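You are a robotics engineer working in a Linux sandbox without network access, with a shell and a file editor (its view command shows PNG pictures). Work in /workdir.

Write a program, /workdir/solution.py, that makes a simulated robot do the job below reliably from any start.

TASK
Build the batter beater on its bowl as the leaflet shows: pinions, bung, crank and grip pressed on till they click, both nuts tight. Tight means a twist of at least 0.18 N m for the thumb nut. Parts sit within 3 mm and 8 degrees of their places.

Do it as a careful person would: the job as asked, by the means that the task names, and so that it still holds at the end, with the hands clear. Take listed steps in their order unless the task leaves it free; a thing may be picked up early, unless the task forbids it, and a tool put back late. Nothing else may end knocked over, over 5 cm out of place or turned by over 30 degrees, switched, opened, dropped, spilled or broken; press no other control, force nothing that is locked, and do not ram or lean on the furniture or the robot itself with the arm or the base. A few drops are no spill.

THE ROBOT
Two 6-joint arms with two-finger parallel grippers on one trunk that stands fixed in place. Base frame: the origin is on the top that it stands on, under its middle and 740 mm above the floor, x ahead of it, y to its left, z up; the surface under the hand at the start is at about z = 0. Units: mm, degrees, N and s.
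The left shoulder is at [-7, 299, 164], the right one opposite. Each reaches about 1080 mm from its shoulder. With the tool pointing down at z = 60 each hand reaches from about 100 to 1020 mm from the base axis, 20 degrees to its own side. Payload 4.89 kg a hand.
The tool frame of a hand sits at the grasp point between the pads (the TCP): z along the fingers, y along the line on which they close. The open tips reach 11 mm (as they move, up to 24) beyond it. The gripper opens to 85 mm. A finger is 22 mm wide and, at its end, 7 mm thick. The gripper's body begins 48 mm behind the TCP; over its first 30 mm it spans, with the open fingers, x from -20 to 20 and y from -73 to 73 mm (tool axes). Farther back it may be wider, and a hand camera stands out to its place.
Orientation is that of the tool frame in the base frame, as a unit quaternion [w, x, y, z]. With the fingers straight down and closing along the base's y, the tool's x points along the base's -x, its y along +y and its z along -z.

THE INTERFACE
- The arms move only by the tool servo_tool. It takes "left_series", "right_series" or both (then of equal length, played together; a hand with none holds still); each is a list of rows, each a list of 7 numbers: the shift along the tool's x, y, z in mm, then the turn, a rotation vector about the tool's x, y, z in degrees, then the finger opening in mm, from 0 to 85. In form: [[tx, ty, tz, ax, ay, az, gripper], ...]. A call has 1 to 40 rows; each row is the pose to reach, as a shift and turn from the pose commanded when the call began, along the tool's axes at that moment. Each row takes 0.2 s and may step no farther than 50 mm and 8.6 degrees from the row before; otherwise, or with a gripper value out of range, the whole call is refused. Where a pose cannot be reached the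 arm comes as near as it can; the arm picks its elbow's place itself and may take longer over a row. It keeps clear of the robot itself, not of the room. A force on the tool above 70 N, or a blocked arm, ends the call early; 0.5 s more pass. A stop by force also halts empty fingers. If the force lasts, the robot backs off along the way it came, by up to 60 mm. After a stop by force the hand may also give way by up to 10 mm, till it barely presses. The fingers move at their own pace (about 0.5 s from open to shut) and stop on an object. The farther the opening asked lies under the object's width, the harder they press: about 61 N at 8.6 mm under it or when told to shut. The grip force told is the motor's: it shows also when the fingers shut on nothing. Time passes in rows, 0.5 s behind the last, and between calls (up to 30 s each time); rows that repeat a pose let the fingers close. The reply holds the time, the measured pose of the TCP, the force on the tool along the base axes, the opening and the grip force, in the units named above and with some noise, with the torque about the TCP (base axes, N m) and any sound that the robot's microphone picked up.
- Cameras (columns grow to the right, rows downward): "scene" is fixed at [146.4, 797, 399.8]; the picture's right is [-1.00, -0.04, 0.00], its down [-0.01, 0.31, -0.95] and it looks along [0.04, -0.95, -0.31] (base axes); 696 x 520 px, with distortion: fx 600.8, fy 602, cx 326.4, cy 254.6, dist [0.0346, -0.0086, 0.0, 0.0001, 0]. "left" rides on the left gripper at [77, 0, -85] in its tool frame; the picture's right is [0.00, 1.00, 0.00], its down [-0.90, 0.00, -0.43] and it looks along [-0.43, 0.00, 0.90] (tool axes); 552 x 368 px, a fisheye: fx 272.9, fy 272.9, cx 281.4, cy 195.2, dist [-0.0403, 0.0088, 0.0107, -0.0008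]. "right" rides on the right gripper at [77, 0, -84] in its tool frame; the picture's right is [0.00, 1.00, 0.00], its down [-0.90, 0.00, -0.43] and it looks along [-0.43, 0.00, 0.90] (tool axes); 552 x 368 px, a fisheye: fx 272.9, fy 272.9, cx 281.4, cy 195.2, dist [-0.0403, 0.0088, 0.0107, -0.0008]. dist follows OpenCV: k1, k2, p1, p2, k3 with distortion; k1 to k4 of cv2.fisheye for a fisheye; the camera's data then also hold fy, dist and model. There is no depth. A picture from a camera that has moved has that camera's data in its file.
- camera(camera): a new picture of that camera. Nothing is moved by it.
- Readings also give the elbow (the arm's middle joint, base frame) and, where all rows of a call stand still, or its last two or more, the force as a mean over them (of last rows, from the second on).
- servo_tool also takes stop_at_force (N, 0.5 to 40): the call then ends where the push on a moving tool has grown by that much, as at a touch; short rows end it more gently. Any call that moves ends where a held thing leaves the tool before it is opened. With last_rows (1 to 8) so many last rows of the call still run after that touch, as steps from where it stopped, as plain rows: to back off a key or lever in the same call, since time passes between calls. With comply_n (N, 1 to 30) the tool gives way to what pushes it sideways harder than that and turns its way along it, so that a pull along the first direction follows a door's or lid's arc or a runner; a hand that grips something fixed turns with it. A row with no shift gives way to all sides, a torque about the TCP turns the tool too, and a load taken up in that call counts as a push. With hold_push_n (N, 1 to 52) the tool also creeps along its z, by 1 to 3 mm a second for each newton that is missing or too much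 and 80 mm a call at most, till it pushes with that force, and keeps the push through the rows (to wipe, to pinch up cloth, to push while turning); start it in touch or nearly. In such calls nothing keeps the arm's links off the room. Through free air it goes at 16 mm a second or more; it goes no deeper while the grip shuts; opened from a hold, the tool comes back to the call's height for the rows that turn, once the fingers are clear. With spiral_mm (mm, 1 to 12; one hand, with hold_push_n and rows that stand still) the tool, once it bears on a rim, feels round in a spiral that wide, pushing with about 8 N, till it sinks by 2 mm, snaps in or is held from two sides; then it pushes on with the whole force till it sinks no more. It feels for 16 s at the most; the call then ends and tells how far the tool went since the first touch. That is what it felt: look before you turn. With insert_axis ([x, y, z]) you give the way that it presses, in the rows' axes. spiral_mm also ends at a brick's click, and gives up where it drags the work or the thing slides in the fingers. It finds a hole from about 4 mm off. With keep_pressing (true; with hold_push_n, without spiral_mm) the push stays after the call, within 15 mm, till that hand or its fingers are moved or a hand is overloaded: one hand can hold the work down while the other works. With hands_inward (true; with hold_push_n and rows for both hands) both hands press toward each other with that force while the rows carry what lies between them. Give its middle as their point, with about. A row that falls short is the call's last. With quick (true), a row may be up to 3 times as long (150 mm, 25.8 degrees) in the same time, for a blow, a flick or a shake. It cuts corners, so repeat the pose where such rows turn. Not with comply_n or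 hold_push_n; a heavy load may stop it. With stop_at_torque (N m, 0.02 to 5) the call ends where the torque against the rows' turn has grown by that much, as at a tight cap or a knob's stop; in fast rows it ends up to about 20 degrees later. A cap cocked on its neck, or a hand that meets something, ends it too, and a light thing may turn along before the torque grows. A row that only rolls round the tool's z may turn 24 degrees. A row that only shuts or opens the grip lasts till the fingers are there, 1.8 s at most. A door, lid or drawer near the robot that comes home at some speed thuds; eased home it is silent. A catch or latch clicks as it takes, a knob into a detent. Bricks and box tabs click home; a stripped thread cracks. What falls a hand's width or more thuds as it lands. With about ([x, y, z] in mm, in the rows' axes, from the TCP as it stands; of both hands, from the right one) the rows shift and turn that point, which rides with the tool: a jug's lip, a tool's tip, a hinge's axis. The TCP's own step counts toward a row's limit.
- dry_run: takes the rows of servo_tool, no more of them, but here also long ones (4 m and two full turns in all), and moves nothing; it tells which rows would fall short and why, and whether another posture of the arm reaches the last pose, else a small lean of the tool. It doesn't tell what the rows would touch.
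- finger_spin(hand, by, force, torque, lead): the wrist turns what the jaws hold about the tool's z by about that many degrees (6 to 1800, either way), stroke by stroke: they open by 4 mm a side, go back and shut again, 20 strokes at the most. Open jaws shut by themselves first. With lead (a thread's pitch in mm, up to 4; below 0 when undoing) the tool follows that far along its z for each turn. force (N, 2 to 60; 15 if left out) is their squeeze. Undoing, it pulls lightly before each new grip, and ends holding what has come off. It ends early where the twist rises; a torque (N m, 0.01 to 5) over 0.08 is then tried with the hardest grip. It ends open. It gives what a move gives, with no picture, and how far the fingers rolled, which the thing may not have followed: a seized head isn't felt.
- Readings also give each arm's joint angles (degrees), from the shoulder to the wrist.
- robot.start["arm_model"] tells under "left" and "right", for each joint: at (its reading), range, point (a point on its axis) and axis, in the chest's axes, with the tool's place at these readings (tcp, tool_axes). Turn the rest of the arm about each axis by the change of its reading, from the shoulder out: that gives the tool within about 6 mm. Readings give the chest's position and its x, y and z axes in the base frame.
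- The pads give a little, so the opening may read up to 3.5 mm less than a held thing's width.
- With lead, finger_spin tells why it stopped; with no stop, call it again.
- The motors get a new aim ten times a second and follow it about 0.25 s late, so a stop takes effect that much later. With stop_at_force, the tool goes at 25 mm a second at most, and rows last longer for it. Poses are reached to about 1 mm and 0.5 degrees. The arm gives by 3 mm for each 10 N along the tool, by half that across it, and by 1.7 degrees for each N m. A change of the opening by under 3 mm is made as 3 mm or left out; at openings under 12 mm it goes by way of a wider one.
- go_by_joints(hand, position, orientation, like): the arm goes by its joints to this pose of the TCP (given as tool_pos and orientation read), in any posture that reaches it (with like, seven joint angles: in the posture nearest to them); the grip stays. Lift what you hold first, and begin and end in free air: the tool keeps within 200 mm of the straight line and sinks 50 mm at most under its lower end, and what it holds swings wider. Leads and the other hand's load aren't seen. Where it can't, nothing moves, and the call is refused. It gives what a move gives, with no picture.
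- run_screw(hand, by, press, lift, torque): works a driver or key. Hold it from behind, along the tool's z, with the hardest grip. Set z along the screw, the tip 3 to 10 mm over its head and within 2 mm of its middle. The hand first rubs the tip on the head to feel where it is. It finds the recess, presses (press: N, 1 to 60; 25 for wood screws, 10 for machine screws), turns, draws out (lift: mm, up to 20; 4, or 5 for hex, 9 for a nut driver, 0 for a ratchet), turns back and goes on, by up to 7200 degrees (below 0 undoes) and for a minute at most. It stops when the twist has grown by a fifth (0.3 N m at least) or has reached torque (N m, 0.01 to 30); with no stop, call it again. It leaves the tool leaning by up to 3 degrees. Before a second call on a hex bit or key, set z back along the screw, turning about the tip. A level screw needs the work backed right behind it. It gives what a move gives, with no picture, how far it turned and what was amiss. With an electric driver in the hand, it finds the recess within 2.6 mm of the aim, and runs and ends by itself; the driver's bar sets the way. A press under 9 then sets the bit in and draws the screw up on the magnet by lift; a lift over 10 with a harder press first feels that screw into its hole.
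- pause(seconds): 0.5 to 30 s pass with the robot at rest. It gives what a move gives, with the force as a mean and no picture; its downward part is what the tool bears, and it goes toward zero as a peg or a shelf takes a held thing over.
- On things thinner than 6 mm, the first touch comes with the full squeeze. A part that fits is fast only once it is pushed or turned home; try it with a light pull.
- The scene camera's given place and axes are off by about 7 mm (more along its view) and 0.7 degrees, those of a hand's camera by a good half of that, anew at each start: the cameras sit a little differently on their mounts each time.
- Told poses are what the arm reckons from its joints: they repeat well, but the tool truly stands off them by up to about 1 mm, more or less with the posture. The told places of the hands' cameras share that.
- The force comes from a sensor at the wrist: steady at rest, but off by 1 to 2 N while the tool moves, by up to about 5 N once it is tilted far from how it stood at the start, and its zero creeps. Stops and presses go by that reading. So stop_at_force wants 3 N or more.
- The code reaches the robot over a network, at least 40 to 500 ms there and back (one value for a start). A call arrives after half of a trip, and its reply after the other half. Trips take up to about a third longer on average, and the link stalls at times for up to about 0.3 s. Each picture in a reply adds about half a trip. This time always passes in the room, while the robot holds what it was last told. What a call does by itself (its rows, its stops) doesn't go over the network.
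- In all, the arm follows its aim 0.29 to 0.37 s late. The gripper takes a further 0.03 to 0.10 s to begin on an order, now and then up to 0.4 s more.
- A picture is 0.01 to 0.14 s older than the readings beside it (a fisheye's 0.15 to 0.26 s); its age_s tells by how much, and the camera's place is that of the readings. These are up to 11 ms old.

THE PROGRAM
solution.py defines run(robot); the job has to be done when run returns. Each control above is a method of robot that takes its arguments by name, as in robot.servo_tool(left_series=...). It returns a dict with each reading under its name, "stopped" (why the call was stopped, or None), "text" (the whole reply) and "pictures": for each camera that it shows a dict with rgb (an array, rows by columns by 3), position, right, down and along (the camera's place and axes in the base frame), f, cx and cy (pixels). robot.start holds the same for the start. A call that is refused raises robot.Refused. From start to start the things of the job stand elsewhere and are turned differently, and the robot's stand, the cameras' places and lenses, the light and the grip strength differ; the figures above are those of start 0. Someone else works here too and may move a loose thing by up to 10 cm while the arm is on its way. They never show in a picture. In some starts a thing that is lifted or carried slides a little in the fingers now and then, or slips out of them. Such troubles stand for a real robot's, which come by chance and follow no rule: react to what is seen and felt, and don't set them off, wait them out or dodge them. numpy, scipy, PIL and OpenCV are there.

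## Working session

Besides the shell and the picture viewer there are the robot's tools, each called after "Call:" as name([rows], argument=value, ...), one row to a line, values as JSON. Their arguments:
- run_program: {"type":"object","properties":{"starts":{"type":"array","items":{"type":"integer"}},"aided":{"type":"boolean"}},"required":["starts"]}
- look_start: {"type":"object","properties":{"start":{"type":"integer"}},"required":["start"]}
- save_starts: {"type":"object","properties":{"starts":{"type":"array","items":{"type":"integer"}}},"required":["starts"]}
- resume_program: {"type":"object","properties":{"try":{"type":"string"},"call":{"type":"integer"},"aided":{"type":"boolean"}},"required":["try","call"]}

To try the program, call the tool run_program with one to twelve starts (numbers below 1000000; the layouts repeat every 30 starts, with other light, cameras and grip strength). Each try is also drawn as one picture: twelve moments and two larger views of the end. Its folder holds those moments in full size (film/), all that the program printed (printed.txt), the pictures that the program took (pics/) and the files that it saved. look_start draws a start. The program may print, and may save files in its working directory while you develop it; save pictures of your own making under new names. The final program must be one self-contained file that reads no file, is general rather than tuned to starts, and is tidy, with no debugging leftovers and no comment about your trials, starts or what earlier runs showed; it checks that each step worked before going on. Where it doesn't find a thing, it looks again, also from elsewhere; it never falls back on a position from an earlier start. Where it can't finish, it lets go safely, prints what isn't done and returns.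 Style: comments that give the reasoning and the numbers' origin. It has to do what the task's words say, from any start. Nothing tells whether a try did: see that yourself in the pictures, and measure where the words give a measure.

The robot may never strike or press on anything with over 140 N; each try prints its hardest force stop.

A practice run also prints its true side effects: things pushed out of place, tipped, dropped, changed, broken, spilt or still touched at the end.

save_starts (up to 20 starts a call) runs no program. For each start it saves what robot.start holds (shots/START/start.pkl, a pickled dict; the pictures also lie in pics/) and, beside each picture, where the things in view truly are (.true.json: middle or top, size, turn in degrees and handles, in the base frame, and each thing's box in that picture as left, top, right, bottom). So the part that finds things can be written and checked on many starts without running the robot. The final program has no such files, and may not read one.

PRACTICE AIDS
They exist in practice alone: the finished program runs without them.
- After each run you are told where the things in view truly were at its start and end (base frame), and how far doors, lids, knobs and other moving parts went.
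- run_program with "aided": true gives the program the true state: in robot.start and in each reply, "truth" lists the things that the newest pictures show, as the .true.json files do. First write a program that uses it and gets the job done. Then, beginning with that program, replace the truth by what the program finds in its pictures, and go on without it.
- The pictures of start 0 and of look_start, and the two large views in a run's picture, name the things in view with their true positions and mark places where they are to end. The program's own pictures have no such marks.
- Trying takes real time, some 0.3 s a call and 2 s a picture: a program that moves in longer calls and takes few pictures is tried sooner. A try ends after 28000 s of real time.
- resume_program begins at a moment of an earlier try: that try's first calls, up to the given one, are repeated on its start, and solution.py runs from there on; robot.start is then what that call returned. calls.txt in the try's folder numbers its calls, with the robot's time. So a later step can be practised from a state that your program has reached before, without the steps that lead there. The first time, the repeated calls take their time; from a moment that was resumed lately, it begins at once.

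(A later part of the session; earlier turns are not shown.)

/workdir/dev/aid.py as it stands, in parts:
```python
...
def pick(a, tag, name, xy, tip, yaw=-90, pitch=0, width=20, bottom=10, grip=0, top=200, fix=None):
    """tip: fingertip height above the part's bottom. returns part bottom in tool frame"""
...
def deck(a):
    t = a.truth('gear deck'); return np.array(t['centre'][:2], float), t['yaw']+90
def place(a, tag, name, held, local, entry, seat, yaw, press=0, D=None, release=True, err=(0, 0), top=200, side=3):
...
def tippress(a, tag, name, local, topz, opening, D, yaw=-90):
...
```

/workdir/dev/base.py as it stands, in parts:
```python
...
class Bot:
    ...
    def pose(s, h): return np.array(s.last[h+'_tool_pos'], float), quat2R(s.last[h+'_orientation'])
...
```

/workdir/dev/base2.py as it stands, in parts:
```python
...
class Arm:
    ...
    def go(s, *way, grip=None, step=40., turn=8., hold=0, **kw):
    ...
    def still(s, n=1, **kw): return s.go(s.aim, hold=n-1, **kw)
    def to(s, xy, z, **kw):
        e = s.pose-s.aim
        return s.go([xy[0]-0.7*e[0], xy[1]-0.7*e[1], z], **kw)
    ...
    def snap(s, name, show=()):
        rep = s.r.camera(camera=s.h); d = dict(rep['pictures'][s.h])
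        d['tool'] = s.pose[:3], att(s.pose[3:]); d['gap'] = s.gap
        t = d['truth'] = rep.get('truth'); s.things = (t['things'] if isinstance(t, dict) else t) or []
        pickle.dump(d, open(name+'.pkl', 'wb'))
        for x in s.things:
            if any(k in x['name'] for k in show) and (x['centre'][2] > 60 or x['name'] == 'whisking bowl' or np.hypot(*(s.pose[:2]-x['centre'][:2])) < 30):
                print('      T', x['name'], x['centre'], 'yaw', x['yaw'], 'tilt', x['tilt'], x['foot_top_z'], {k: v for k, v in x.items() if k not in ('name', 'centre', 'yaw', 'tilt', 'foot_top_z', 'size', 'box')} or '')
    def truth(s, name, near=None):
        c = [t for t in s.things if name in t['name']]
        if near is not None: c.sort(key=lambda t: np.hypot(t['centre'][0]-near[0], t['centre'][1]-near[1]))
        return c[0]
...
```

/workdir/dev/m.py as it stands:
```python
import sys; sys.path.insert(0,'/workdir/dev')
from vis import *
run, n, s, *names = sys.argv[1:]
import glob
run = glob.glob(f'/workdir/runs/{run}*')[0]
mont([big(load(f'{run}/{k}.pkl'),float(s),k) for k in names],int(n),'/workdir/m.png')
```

```bash
cd /workdir; cat runs/018_start0/printed.txt | cut -c1-275 | sed -e 's/err \[[^]]*\]//' | head -48
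```

```text
622.5 l go [201.0, -13.0, 156.0, -60.0, 0.0, 0.0]  F [-0.2, -0.2, 0.2] M [0.03, -0.04, 0.0] gap 38.1 0.0  
623.9 l go [201.0, -13.0, 156.0, -60.0, 0.0, 0.0]  F [0.1, 0.2, 0.6] M [0.01, -0.03, -0.01] gap 24.8 61.1  
625.8 l press [200.9, -13.2, 156.0, -60.2, 0.8, 0.2] {'hold_push_n': 18}  F [-2.2, 3.8, 18.1] M [0.15, 0.09, -0.03] gap 24.8 60.5  
627.4 l press [200.9, -13.3, 155.9, -68.2, 0.8, 0.3] {'hold_push_n': 18}  F [-1.5, 3.2, 16.1] M [0.16, 0.31, 0.03] gap 24.8 60.7  
629.0 l press [201.1, -13.5, 155.9, -76.1, 0.8, 0.5] {'hold_push_n': 18}  F [-1.8, 3.9, 18.7] M [0.15, 0.27, 0.03] gap 24.8 60.8  
      T whisking bowl [155.0, -13.0, 44.0] yaw -87.0 tilt 0 [0.0, 88.0] 
      T gear deck [155.0, -14.0, 109.0] yaw -90.0 tilt 0 [80.0, 138.0] 
      T thumb nut [201.0, -14.0, 136.0] yaw -75.0 tilt 0 [129.0, 143.0] 
631.0 l press [201.2, -13.6, 155.9, -83.8, 0.8, 0.5] {'hold_push_n': 18}  F [-1.2, -0.3, 15.7] M [0.16, 0.33, 0.07] gap 24.8 60.7  
632.6 l press [201.4, -13.9, 155.7, -91.8, 0.7, 0.6] {'hold_push_n': 18}  F [-1.3, 0.5, 18.2] M [0.03, 0.35, 0.12] gap 24.8 60.7  
      T whisking bowl [156.0, -13.0, 44.0] yaw -88.0 tilt 0 [0.0, 88.0] 
      T gear deck [156.0, -14.0, 109.0] yaw -90.0 tilt 0 [80.0, 138.0] 
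      T thumb nut [202.0, -14.0, 136.0] yaw -91.0 tilt 0 [129.0, 143.0] 
634.6 l press [201.4, -14.0, 155.7, -99.7, 0.4, 0.7] {'hold_push_n': 18}  F [-1.6, 0.5, 18.1] M [0.03, 0.31, 0.22] gap 24.8 60.7  
636.1 l press [201.5, -14.0, 155.7, -107.6, 0.4, 0.8] {'hold_push_n': 18}  F [-1.5, -0.3, 18.1] M [0.21, 0.28, 0.3] gap 24.8 60.6  
      T whisking bowl [156.0, -13.0, 44.0] yaw -88.0 tilt 0 [0.0, 88.0] 
      T gear deck [156.0, -13.0, 109.0] yaw -91.0 tilt 0 [80.0, 138.0] 
      T thumb nut [202.0, -14.0, 136.0] yaw -106.0 tilt 0 [129.0, 143.0] 
638.2 l press [201.8, -14.4, 155.7, -115.5, 0.4, 0.8] {'hold_push_n': 18}  F [1.0, -0.4, 17.7] M [0.22, 0.07, 0.34] gap 24.8 60.7  
639.8 l press [201.7, -14.6, 155.6, -123.7, 0.2, 0.9] {'hold_push_n': 18}  F [-2.0, -0.3, 20.3] M [0.24, 0.12, 0.29] gap 24.8 60.5  
      T whisking bowl [157.0, -7.0, 44.0] yaw -97.0 tilt 0 [0.0, 88.0] 
      T gear deck [157.0, -6.0, 109.0] yaw -100.0 tilt 0 [80.0, 138.0] 
      T thumb nut [202.0, -15.0, 136.0] yaw -122.0 tilt 0 [129.0, 143.0] 
641.8 l press [201.8, -14.7, 155.6, -131.3, 0.2, 0.9] {'hold_push_n': 18}  F [0.9, -2.3, 19.5] M [0.02, 0.14, 0.33] gap 24.8 60.6  
643.3 l press [201.6, -14.3, 155.6, -139.4, -0.0, 0.9] {'hold_push_n': 18}  F [-0.7, -0.2, 20.5] M [0.27, 0.14, 0.37] gap 24.8 60.5  
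      T whisking bowl [160.0, 4.0, 44.0] yaw -111.0 tilt 0 [0.0, 88.0] 
      T gear deck [160.0, 5.0, 109.0] yaw -115.0 tilt 0 [80.0, 138.0] 
      T thumb nut [202.0, -14.0, 136.0] yaw -138.0 tilt 0 [129.0, 143.0] 
645.4 l press [201.7, -14.5, 155.5, -147.4, -0.1, 0.9] {'hold_push_n': 18}  F [-0.3, -3.2, 17.2] M [0.05, 0.07, 0.29] gap 24.8 60.6  
647.0 l press [201.4, -14.4, 155.5, -155.9, -0.3, 0.9] {'hold_push_n': 18}  F [-2.9, -0.4, 20.5] M [0.3, 0.09, 0.23] gap 24.8 60.4  
      T whisking bowl [166.0, 15.0, 44.0] yaw -126.0 tilt 0 [0.0, 88.0] 
      T gear deck [166.0, 15.0, 109.0] yaw -130.0 tilt 0 [80.0, 138.0] 
      T thumb nut [202.0, -15.0, 136.0] yaw -154.0 tilt 0 [129.0, 143.0] 
649.0 l press [201.8, -14.9, 155.5, -163.4, -0.4, 0.7] {'hold_push_n': 18}  F [0.7, -1.3, 17.5] M [0.0, 0.08, 0.42] gap 24.8 60.3  
650.6 l press [201.4, -14.6, 155.4, -171.3, -0.5, 0.8] {'hold_push_n': 18}  F [-2.9, -2.7, 20.2] M [0.02, 0.06, 0.47] gap 24.8 60.9  
      T whisking bowl [172.0, 20.0, 44.0] yaw -137.0 tilt 0 [0.0, 88.0] 
      T gear deck [172.0, 21.0, 109.0] yaw -141.0 tilt 0 [80.0, 138.0] 
      T thumb nut [202.0, -15.0, 136.0] yaw -170.0 tilt 0 [129.0, 143.0] 
652.6 l press [201.6, -14.8, 155.4, -179.3, -0.7, 0.7] {'hold_push_n': 18}  F [0.0, -2.0, 19.5] M [0.02, 0.11, 0.42] gap 24.8 61.0  
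654.2 l press [201.7, -14.9, 155.4, -187.4, -0.8, 0.6] {'hold_push_n': 18}  F [0.8, -1.8, 16.9] M [-0.01, 0.06, 0.39] gap 24.8 60.9  
      T whisking bowl [182.0, 26.0, 44.0] yaw -152.0 tilt 0 [0.0, 88.0] 
      T gear deck [183.0, 27.0, 109.0] yaw -155.0 tilt 0 [80.0, 138.0] 
      T thumb nut [202.0, -15.0, 136.0] yaw 174.0 tilt 0 [129.0, 143.0] 
```

```bash
cd /workdir && grep " 63[0-9]\.[0-9] s" runs/018_start0/calls.txt; cat >> dev/aid.py <<'E'

def screw(l, tag, N, z):
    for k in range(14):
        l.go([*N, z, -55], turn=22); l.aim[2] = l.pose[2]; l.still(grip=0); z0 = l.pose[2]
        rep = l.go([*l.aim[:3], -222], turn=20, hold_push_n=6 if k < 2 else 14, stop_at_torque=0.1)
        z = l.pose[2]; l.aim[3] = l.pose[3]
        if rep['stopped']: break
        l.aim[2] = l.pose[2]; l.still(grip=33)
        if k % 3 == 0: l.snap(tag+'_t%d' % k, ['nut'])
    l.snap(tag+'_seat', ['nut', 'deck', 'bowl'])
    for k in range(8):
        l.aim[2] = l.pose[2]
        rep = l.go([*l.aim[:3], l.aim[3]-5], turn=2.5, hold=1, hold_push_n=26)
        if l.M[2] > 0.27: break
    l.snap(tag+'_tight', ['nut', 'deck', 'bowl'])
    l.aim[2] = l.pose[2]; l.still(grip=33); l.z(l.aim[2]+20); l.z(230); l.snap(tag+'_done', ['nut', 'deck', 'bowl'])
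E
cat > dev/a3.py <<'E'
def run(robot):
    l = Arm(robot, 'left', -100); l.aim[4:] = 0, 0; D = np.array([155.7, -13.3]), -1
    l.still(grip=33); l.z(l.aim[2]+20); l.z(220)
    h = pick(l, 'nut1', 'nut', (5, -296), 3, width=26, pitch=5, top=220); D = place(l, 'nut1', 'nut', h, (-46, 0), 138, 135, -90, D=D, top=220)
    N = np.array(l.truth('nut', (110, -13))['centre'][:2]); l.go([*N, 200, -55, 0, 0], grip=33); l.to(N, 175); l.to(N, 162, step=8)
    screw(l, 'nut1', l.aim[:2].copy(), 162); D = deck(l)
    h = pick(l, 'crank', 'crank', (258, -180), 2, width=20, top=230); D = place(l, 'crank', 'crank', h, (0, 0), 158, 145, -90, D=D, top=230, press=1)
    D = tippress(l, 'crank', 'crank', (0, 0), 161, 12, D)
    h = pick(l, 'grip', 'grip', (185, -238), 14, width=24, top=250); D = place(l, 'grip', 'grip', h, (0, -50), 169, 156, -90, D=D, top=250, press=1)
    D = tippress(l, 'grip', 'grip', (0, -50), 192, 0, D)
    l.go([150, -60, 300]); l.snap('end', ['bowl', 'deck', 'crank', 'grip', 'nut', 'bung'])
E
cat dev/base2.py dev/aid.py dev/a3.py > solution.py
```

```text
358 631.0 s servo_tool
359 632.6 s servo_tool
360 632.9 s camera
361 634.6 s servo_tool
362 636.1 s servo_tool
363 636.5 s camera
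364 638.2 s servo_tool
365 639.8 s servo_tool
```

Call:
resume_program(try="runs/018_start0", call=363, aided=true)

```text
start 0: the program ran to its end; ended at 801 s after 112 calls; force stops 0; side effects: none; picture: runs/019_start0/film.png
truly, at the start (base frame, mm): whisking bowl middle [153.0, -13.0, 44.0], turned -88.0 degrees; wire whisk head middle [192.0, 245.0, 64.0], turned -90.0 degrees; wire whisk head middle [192.0, 155.0, 64.0], turned -90.0 degrees; gear deck middle [52.0, 200.0, 39.0], turned -90.0 degrees; bridge post middle [121.0, -164.0, 24.0], turned -90.0 degrees; bridge post middle [121.0, -230.0, 24.0], turned -90.0 degrees; gear washer middle [121.0, -296.0, 15.0], turned -90.0 degrees; drive gear middle [188.0, -168.0, 38.0], turned -90.0 degrees; gear bridge middle [262.0, 200.0, 15.0], turned 0.0 degrees; small pinion middle [63.0, -164.0, 15.0], turned -90.0 degrees; thumb nut middle [5.0, -296.0, 17.0], turned -90.0 degrees; small pinion middle [63.0, -230.0, 15.0], turned -90.0 degrees; thumb nut middle [63.0, -296.0, 17.0], turned -90.0 degrees; beater crank middle [258.0, -204.0, 22.0], turned -90.0 degrees; crank grip middle [185.0, -238.0, 27.0], turned -90.0 degrees; filler bung middle [185.0, -298.0, 19.0], turned -90.0 degrees
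truly, at the end (base frame, mm): whisking bowl middle [157.0, -14.0, 44.0], turned -88.0 degrees; wire whisk head middle [156.0, 20.0, 59.0], turned -86.0 degrees; wire whisk head middle [158.0, -47.0, 59.0], turned -88.0 degrees; gear deck middle [157.0, -13.0, 109.0], turned -90.0 degrees; beater bush middle [157.0, 21.0, 95.0], turned -85.0 degrees; bridge post middle [203.0, -13.0, 106.0], turned -179.0 degrees; bridge post middle [111.0, -13.0, 107.0], turned 178.0 degrees; drive gear middle [157.0, -14.0, 130.0], turned -91.0 degrees; gear bridge middle [157.0, -14.0, 124.0], turned -89.0 degrees; small pinion middle [157.0, 21.0, 107.0], turned -86.0 degrees; thumb nut middle [111.0, -13.0, 140.0], turned -12.0 degrees; small pinion middle [157.0, -47.0, 107.0], turned -88.0 degrees; thumb nut middle [203.0, -13.0, 136.0], turned -100.0 degrees; beater crank middle [158.0, -40.0, 157.0], turned -89.0 degrees; crank grip middle [158.0, -64.0, 169.0], turned -88.0 degrees; filler bung middle [117.0, -46.0, 96.0], turned -90.0 degrees
gap 23.6 61.1  
   bottom at [158.4 -63.9 154.2] seat 156
      T gear deck [157.0, -13.0, 109.0] yaw -90.0 tilt 0 [80.0, 138.0] 
      T crank grip [158.0, -64.0, 171.0] yaw -90.0 tilt 0 [154.0, 187.0] 
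785.4 l go [157.0, -63.4, 192.2, -90.0, 0.0, 0.0] err [0.9, -1.5, 0.1, 0.6, 0.5, 1.0] F [0.0, -0.6, 0.8] M [0.08, 0.01, 0.0] gap 29.6 0.0  
786.8 l go [157.0, -63.4, 262.2, -90.0, 0.0, 0.0] err [-0.2, -0.5, 0.3, 0.6, 0.6, 0.9] F [0.4, -0.5, 0.2] M [0.07, 0.05, -0.02] gap 29.9 0.1  
      T gear deck [157.0, -13.0, 109.0] yaw -90.0 tilt 0 [80.0, 138.0] 
      T crank grip [158.0, -64.0, 171.0] yaw -88.0 tilt 3 [154.0, 188.0] 
788.4 l go [157.0, -63.0, 256.0, -90.0, 0.0, 0.0] err [-0.1, 0.1, -0.4, 0.6, 0.5, 0.8] F [0.3, -0.1, 0.3] M [0.02, 0.03, -0.01] gap 0.0 48.8  
790.2 l go [157.1, -63.1, 224.0, -90.0, 0.0, 0.0] err [0.6, -0.1, -0.2, 0.6, 0.5, 1.0] F [0.1, -0.6, 0.4] M [0.08, 0.01, -0.01] gap 0.0 49.2  
792.3 l go [157.1, -63.1, 213.0, -90.0, 0.0, 0.0] err [0.5, -0.2, 0.3, 0.6, 0.5, 1.0] F [0.3, -0.4, 0.5] M [0.05, 0.01, -0.01] gap 0.0 48.7  
794.3 l press [157.8, -64.0, 209.4, -89.4, 0.7, 0.9] {'hold_push_n': 15} err [0.7, -0.9, -3.6, 0.6, 0.7, 0.9] F [-0.3, 0.1, 14.5] M [0.12, 0.07, 0.0] gap 0.0 50.7  
796.3 l press [158.2, -65.4, 207.8, -89.4, 1.0, 1.1] {'hold_push_n': 25} err [1.1, -2.3, 4.1, 0.6, 1.0, 1.1] F [0.1, -1.1, 25.1] M [0.14, 0.06, 0.01] gap 0.0 50.6 {'heard': 'snap'} 
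797.6 l go [157.1, -63.1, 213.8, -90.0, 0.0, 0.0] err [0.3, -0.4, -1.2, 0.6, 0.5, 1.0] F [0.4, -0.5, 0.0] M [0.08, 0.05, -0.02] gap 0.0 49.4  
799.0 l go [157.1, -63.1, 272.6, -90.0, 0.0, 0.0] err [-0.1, -0.1, -0.1, 0.6, 0.6, 0.9] F [0.3, -0.5, -0.1] M [0.05, 0.04, -0.02] gap 0.0 48.5  
      T gear deck [157.0, -13.0, 109.0] yaw -90.0 tilt 0 [80.0, 138.0] 
      T crank grip [158.0, -64.0, 169.0] yaw -88.0 tilt 3 [152.0, 187.0] 
800.6 l go [150.0, -60.0, 300.0, -90.0, 0.0, 0.0] err [-0.4, 0.5, -0.8, 0.6, 0.6, 0.9] F [0.3, -0.5, 0.1] M [0.08, 0.04, -0.02] gap 0.0 48.8  
      T whisking bowl [157.0, -14.0, 44.0] yaw -88.0 tilt 0 [0.0, 88.0] 
      T gear deck [157.0, -13.0, 109.0] yaw -90.0 tilt 0 [80.0, 138.0] 
      T thumb nut [111.0, -13.0, 140.0] yaw -12.0 tilt 0 [133.0, 147.0] 
      T thumb nut [203.0, -13.0, 136.0] yaw -100.0 tilt 0 [129.0, 143.0] 
      T beater crank [158.0, -40.0, 157.0] yaw -89.0 tilt 3 [143.0, 171.0] 
      T crank grip [158.0, -64.0, 169.0] yaw -88.0 tilt 3 [152.0, 187.0] 
      T filler bung [117.0, -46.0, 96.0] yaw -90.0 tilt 0 [87.0, 104.0]
```

```bash
cd /workdir; cat runs/019_start0/printed.txt | cut -c1-235 | sed -e 's/err \[[^]]*\]//; s/the force on the tool changed.*//' | awk '!/ go \[[^]]*\]  F .* gap [0-9.]+ (0\.[0-9]|6[01]\.[0-9]) *$/' | grep -v "T gear deck.*xx" | sed -n 8,120p
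```

```text
      T thumb nut [202.0, -14.0, 136.0] yaw -107.0 tilt 0 [129.0, 143.0] 
      T gear deck [156.0, -13.0, 109.0] yaw -91.0 tilt 0 [80.0, 138.0] 
      T thumb nut [111.0, -13.0, 174.0] yaw -91.0 tilt 0 [167.0, 181.0] 
      T thumb nut [202.0, -14.0, 136.0] yaw -107.0 tilt 0 [129.0, 143.0] 
   resync
      T gear deck [156.0, -13.0, 109.0] yaw -91.0 tilt 0 [80.0, 138.0] 
      T thumb nut [110.0, -12.0, 148.0] yaw -91.0 tilt 0 [141.0, 155.0] 
      T thumb nut [202.0, -14.0, 136.0] yaw -107.0 tilt 0 [129.0, 143.0] 
662.9 l go [110.0, -11.1, 162.4, -91.0, 5.0, 0.0]  F [0.0, -0.6, 1.6] M [0.08, -0.03, 0.01] gap 24.8 60.3 {'stopped in row': '
   bottom at [110.4 -12.7 134.9] seat 135
      T gear deck [156.0, -13.0, 109.0] yaw -91.0 tilt 0 [80.0, 138.0] 
      T thumb nut [110.0, -12.0, 142.0] yaw -91.0 tilt 0 [135.0, 149.0] 
      T thumb nut [202.0, -14.0, 136.0] yaw -107.0 tilt 0 [129.0, 143.0] 
      T gear deck [156.0, -13.0, 109.0] yaw -91.0 tilt 0 [80.0, 138.0] 
      T thumb nut [110.0, -12.0, 142.0] yaw -91.0 tilt 0 [135.0, 149.0] 
      T thumb nut [202.0, -14.0, 136.0] yaw -107.0 tilt 0 [129.0, 143.0] 
677.3 l press [109.8, -12.0, 162.0, -222.6, -0.8, 0.2] {'hold_push_n': 6, 'stop_at_torque': 0.1}  F [1.0, 0.7, 4.1] M [0.07, 0.26, -0.01] gap 24.8 60.7  
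      T thumb nut [110.0, -12.0, 141.0] yaw 102.0 tilt 0 [134.0, 148.0] 
      T thumb nut [202.0, -15.0, 136.0] yaw -107.0 tilt 0 [129.0, 143.0] 
686.2 l press [110.0, -12.2, 160.5, -221.7, -0.8, 0.2] {'hold_push_n': 6, 'stop_at_torque': 0.1}  F [0.0, 1.8, 5.6] M [-0.13, 0.23, 0.02] gap 25.7 60.4  
695.4 l press [110.5, -12.0, 158.2, -222.2, -1.0, -0.0] {'hold_push_n': 14, 'stop_at_torque': 0.1}  F [-0.8, 3.4, 13.6] M [0.12, 0.07, 0.04] gap 25.7 60.6  
703.9 l press [110.7, -12.4, 152.7, -154.6, -0.4, 0.7] {'hold_push_n': 14, 'stop_at_torque': 0.1}  F [0.8, -0.7, 1.0] M [0.01, 0.05, -0.01] gap 24.8 61.0 {'stopped in row': 'the torque grew by the 
      T whisking bowl [157.0, -13.0, 44.0] yaw -88.0 tilt 0 [0.0, 88.0] 
      T gear deck [157.0, -12.0, 109.0] yaw -90.0 tilt 0 [80.0, 138.0] 
      T thumb nut [111.0, -13.0, 140.0] yaw 29.0 tilt 0 [133.0, 147.0] 
      T thumb nut [203.0, -12.0, 136.0] yaw -106.0 tilt 0 [129.0, 143.0] 
706.0 l press [110.6, -12.5, 152.6, -158.9, -0.3, 0.6] {'hold_push_n': 26}  F [-2.4, 5.6, 27.0] M [0.26, 0.08, 0.03] gap 24.8 60.6  
707.5 l press [110.6, -12.6, 152.6, -163.6, -0.4, 0.6] {'hold_push_n': 26}  F [-2.0, 5.3, 27.1] M [0.24, 0.11, 0.04] gap 24.8 60.7  
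709.0 l press [110.7, -12.7, 152.5, -168.9, -0.4, 0.7] {'hold_push_n': 26}  F [-1.6, 4.7, 24.3] M [0.26, 0.1, 0.05] gap 24.8 60.7  
710.6 l press [110.6, -12.6, 152.5, -173.7, -0.5, 0.8] {'hold_push_n': 26}  F [-1.0, 2.0, 23.9] M [0.33, 0.1, 0.01] gap 24.8 60.9  
712.1 l press [110.7, -12.8, 152.4, -178.6, -0.6, 0.7] {'hold_push_n': 26}  F [-1.7, 5.2, 26.9] M [0.22, 0.09, 0.05] gap 24.8 61.1  
713.7 l press [110.4, -12.9, 152.4, -183.9, -0.7, 0.7] {'hold_push_n': 26}  F [-3.3, 3.1, 26.9] M [0.22, 0.02, 0.07] gap 24.8 61.0  
715.3 l press [110.6, -13.1, 152.4, -188.7, -1.0, 0.5] {'hold_push_n': 26}  F [-2.1, 0.5, 26.3] M [0.33, 0.09, 0.09] gap 24.8 61.3  
716.8 l press [110.6, -13.2, 152.6, -194.0, -1.1, 0.3] {'hold_push_n': 26}  F [-2.0, 1.4, 25.8] M [0.36, 0.07, 0.01] gap 24.8 60.5  
      T whisking bowl [157.0, -14.0, 44.0] yaw -88.0 tilt 0 [0.0, 88.0] 
      T gear deck [157.0, -13.0, 109.0] yaw -90.0 tilt 0 [80.0, 138.0] 
      T thumb nut [111.0, -13.0, 140.0] yaw -12.0 tilt 0 [133.0, 147.0] 
      T thumb nut [203.0, -13.0, 136.0] yaw -102.0 tilt 0 [129.0, 143.0] 
   resync
      T whisking bowl [157.0, -14.0, 44.0] yaw -88.0 tilt 0 [0.0, 88.0] 
      T gear deck [157.0, -13.0, 109.0] yaw -90.0 tilt 0 [80.0, 138.0] 
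      T thumb nut [111.0, -13.0, 140.0] yaw -12.0 tilt 0 [133.0, 147.0] 
      T thumb nut [203.0, -13.0, 136.0] yaw -100.0 tilt 0 [129.0, 143.0] 
   resync
      T beater crank [258.0, -204.0, 22.0] yaw -90.0 tilt 0 [10.0, 34.0] 
      T beater crank [259.0, -204.0, 22.0] yaw -91.0 tilt 0 [10.0, 34.0] 
   resync
      T beater crank [256.0, -202.0, 216.0] yaw -91.0 tilt 0 [204.0, 228.0] 
   resync
      T gear deck [157.0, -13.0, 109.0] yaw -90.0 tilt 0 [80.0, 138.0] 
      T beater crank [155.0, -38.0, 198.0] yaw -91.0 tilt 0 [186.0, 210.0] 
      T gear deck [157.0, -13.0, 109.0] yaw -90.0 tilt 0 [80.0, 138.0] 
      T beater crank [157.0, -38.0, 173.0] yaw -91.0 tilt 0 [161.0, 185.0] 
743.3 l go [156.8, -14.1, 183.1, -90.0, 0.0, 0.0]  F [-0.1, -0.3, 1.5] M [0.08, 0.01, -0.01] gap 19.2 60.8 {'stopped in row': '
   bottom at [158.1 -13.8 157.2] seat 145
      T gear deck [157.0, -13.0, 109.0] yaw -90.0 tilt 0 [80.0, 138.0] 
      T beater crank [157.0, -38.0, 169.0] yaw -91.0 tilt 0 [157.0, 181.0] 
745.8 l press [157.6, -14.8, 182.8, -89.4, 0.5, 0.8] {'hold_push_n': 10}  F [-0.8, 0.8, 8.6] M [0.13, 0.07, -0.01] gap 19.2 61.1  
   bottom at [158.  -14.3 156.9]
      T gear deck [157.0, -13.0, 109.0] yaw -90.0 tilt 0 [80.0, 138.0] 
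      T beater crank [159.0, -38.0, 161.0] yaw -89.0 tilt 9 [144.0, 178.0] 
755.2 l go [156.9, -13.1, 185.2, -90.0, 0.0, 0.0]  F [0.4, -0.4, 1.5] M [0.1, 0.04, 0.0] gap 12.1 0.1 {'stopped in row': '
757.1 l press [157.5, -13.7, 184.8, -89.4, 0.7, 0.7] {'hold_push_n': 15}  F [-0.5, -0.2, 15.5] M [0.15, 0.19, 0.0] gap 12.1 0.4  
759.1 l press [157.4, -13.9, 183.8, -89.4, 0.7, 0.5] {'hold_push_n': 25}  F [-1.6, 1.2, 23.8] M [0.23, 0.31, 0.0] gap 12.1 0.6 {'heard': 'snap'} 
      T gear deck [157.0, -13.0, 109.0] yaw -90.0 tilt 0 [80.0, 138.0] 
      T beater crank [157.0, -37.0, 158.0] yaw -90.0 tilt 0 [146.0, 170.0] 
   resync
      T crank grip [185.0, -238.0, 27.0] yaw -90.0 tilt 0 [10.0, 43.0] 
      T crank grip [185.0, -238.0, 27.0] yaw -90.0 tilt 0 [10.0, 43.0] 
      T crank grip [183.0, -236.0, 228.0] yaw -90.0 tilt 0 [211.0, 244.0] 
   resync
      T gear deck [157.0, -13.0, 109.0] yaw -90.0 tilt 0 [80.0, 138.0] 
      T crank grip [154.0, -62.0, 214.0] yaw -90.0 tilt 0 [198.0, 231.0] 
      T gear deck [157.0, -13.0, 109.0] yaw -90.0 tilt 0 [80.0, 138.0] 
      T crank grip [157.0, -64.0, 188.0] yaw -90.0 tilt 0 [172.0, 205.0] 
   bottom at [158.4 -63.9 154.2] seat 156
      T gear deck [157.0, -13.0, 109.0] yaw -90.0 tilt 0 [80.0, 138.0] 
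      T crank grip [158.0, -64.0, 171.0] yaw -90.0 tilt 0 [154.0, 187.0] 
      T gear deck [157.0, -13.0, 109.0] yaw -90.0 tilt 0 [80.0, 138.0] 
      T crank grip [158.0, -64.0, 171.0] yaw -88.0 tilt 3 [154.0, 188.0] 
788.4 l go [157.0, -63.0, 256.0, -90.0, 0.0, 0.0]  F [0.3, -0.1, 0.3] M [0.02, 0.03, -0.01] gap 0.0 48.8  
790.2 l go [157.1, -63.1, 224.0, -90.0, 0.0, 0.0]  F [0.1, -0.6, 0.4] M [0.08, 0.01, -0.01] gap 0.0 49.2  
792.3 l go [157.1, -63.1, 213.0, -90.0, 0.0, 0.0]  F [0.3, -0.4, 0.5] M [0.05, 0.01, -0.01] gap 0.0 48.7  
794.3 l press [157.8, -64.0, 209.4, -89.4, 0.7, 0.9] {'hold_push_n': 15}  F [-0.3, 0.1, 14.5] M [0.12, 0.07, 0.0] gap 0.0 50.7  
796.3 l press [158.2, -65.4, 207.8, -89.4, 1.0, 1.1] {'hold_push_n': 25}  F [0.1, -1.1, 25.1] M [0.14, 0.06, 0.01] gap 0.0 50.6 {'heard': 'snap'} 
797.6 l go [157.1, -63.1, 213.8, -90.0, 0.0, 0.0]  F [0.4, -0.5, 0.0] M [0.08, 0.05, -0.02] gap 0.0 49.4  
799.0 l go [157.1, -63.1, 272.6, -90.0, 0.0, 0.0]  F [0.3, -0.5, -0.1] M [0.05, 0.04, -0.02] gap 0.0 48.5  
      T gear deck [157.0, -13.0, 109.0] yaw -90.0 tilt 0 [80.0, 138.0] 
      T crank grip [158.0, -64.0, 169.0] yaw -88.0 tilt 3 [152.0, 187.0] 
800.6 l go [150.0, -60.0, 300.0, -90.0, 0.0, 0.0]  F [0.3, -0.5, 0.1] M [0.08, 0.04, -0.02] gap 0.0 48.8  
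      T whisking bowl [157.0, -14.0, 44.0] yaw -88.0 tilt 0 [0.0, 88.0] 
      T gear deck [157.0, -13.0, 109.0] yaw -90.0 tilt 0 [80.0, 138.0] 
      T thumb nut [111.0, -13.0, 140.0] yaw -12.0 tilt 0 [133.0, 147.0] 
      T thumb nut [203.0, -13.0, 136.0] yaw -100.0 tilt 0 [129.0, 143.0] 
      T beater crank [158.0, -40.0, 157.0] yaw -89.0 tilt 3 [143.0, 171.0] 
      T crank grip [158.0, -64.0, 169.0] yaw -88.0 tilt 3 [152.0, 187.0] 
      T filler bung [117.0, -46.0, 96.0] yaw -90.0 tilt 0 [87.0, 104.0] 
```

```bash
cd /workdir && grep -n "^3[12][0-9]\.\|^33[0-2]\|^2[89][0-9]\." runs/014_start0/printed.txt | cut -c1-170 | grep "gap 28" | sed -e 's/err \[[^]]*\]//'; ls runs/019_start0/pics | head -5; ls runs/019_start0/pics | wc -l; cat runs/019_start0/pics/$(ls runs/019_start0/pics | grep json | head -1) | cut -c1-600; python3 dev/m.py 014 3 1 pin1_hover pin1_shut pin1_up pin1_over pin1_in pin1_pressed washer_over gear_over post1_over
```

```text
53:285.8 l go [63.6, -230.3, 36.0, -90.0, 0.0, 0.0]  F [-0.4, -0.5, 1.0] M [0.07, -0.07, -0.02] gap 28.4 60.9  
55:287.7 l go [63.6, -230.3, 56.0, -90.0, 0.0, 0.0]  F [-0.6, -0.5, -0.1] M [0.07, -0.08, 0.0] gap 28.4 60.9  
56:289.7 l go [63.6, -230.3, 220.0, -90.0, 0.0, 0.0]  F [-0.6, -0.5, 0.3] M [0.07, -0.1, -0.01] gap 28.4 60.3  
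58:292.8 l go [157.2, -48.1, 168.4, -88.0, 0.0, 0.0]  F [-0.5, -0.3, 0.5] M [0.05, -0.07, -0.01] gap 28.4 60.5  
61:294.6 l go [157.3, -48.1, 150.4, -88.0, 0.0, 0.0]  F [-0.7, -0.5, 0.7] M [0.07, -0.07, -0.01] gap 28.4 60.7  
62:295.9 l go [157.3, -48.0, 141.4, -88.0, 0.0, 0.0]  F [-1.0, -0.4, 1.1] M [0.05, -0.11, -0.02] gap 28.4 60.4  
65:299.1 l go [157.3, -48.0, 129.2, -88.0, 0.0, 0.0]  F [-0.3, -0.4, 1.7] M [0.07, -0.03, -0.03] gap 28.4 60.6 {'stopped in row': 't
88:325.7 l go [63.4, -164.3, 36.0, -90.0, 0.0, 0.0]  F [-0.2, -0.5, 1.0] M [0.08, -0.01, -0.01] gap 28.4 60.6  
91:327.5 l go [63.4, -164.3, 56.0, -90.0, 0.0, 0.0]  F [-0.1, -0.7, 0.4] M [0.08, -0.02, -0.01] gap 28.4 61.8  
92:329.5 l go [63.4, -164.3, 220.0, -90.0, 0.0, 0.0]  F [-0.5, -0.8, -0.1] M [0.11, -0.08, -0.04] gap 28.4 60.2  
95:332.6 l go [154.2, 20.0, 168.4, -87.0, 0.0, 0.0]  F [-0.1, -0.7, 0.9] M [0.13, 0.02, -0.01] gap 28.4 57.8  
424_left.json
424_left.png
429_left.json
429_left.png
433_left.json
58
{"position": [224.6, 60.5, 241.0], "right": [0.9531, -0.3023, 0.0141], "down": [-0.2777, -0.855, 0.438], "along": [-0.1203, -0.4213, -0.8989], "f": 272.9, "cx": 281.4, "cy": 195.2, "fy": 272.9, "dist": [-0.0403, 0.0088, 0.0107, -0.0008], "model": "fisheye", "age_s": 0.211}
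```

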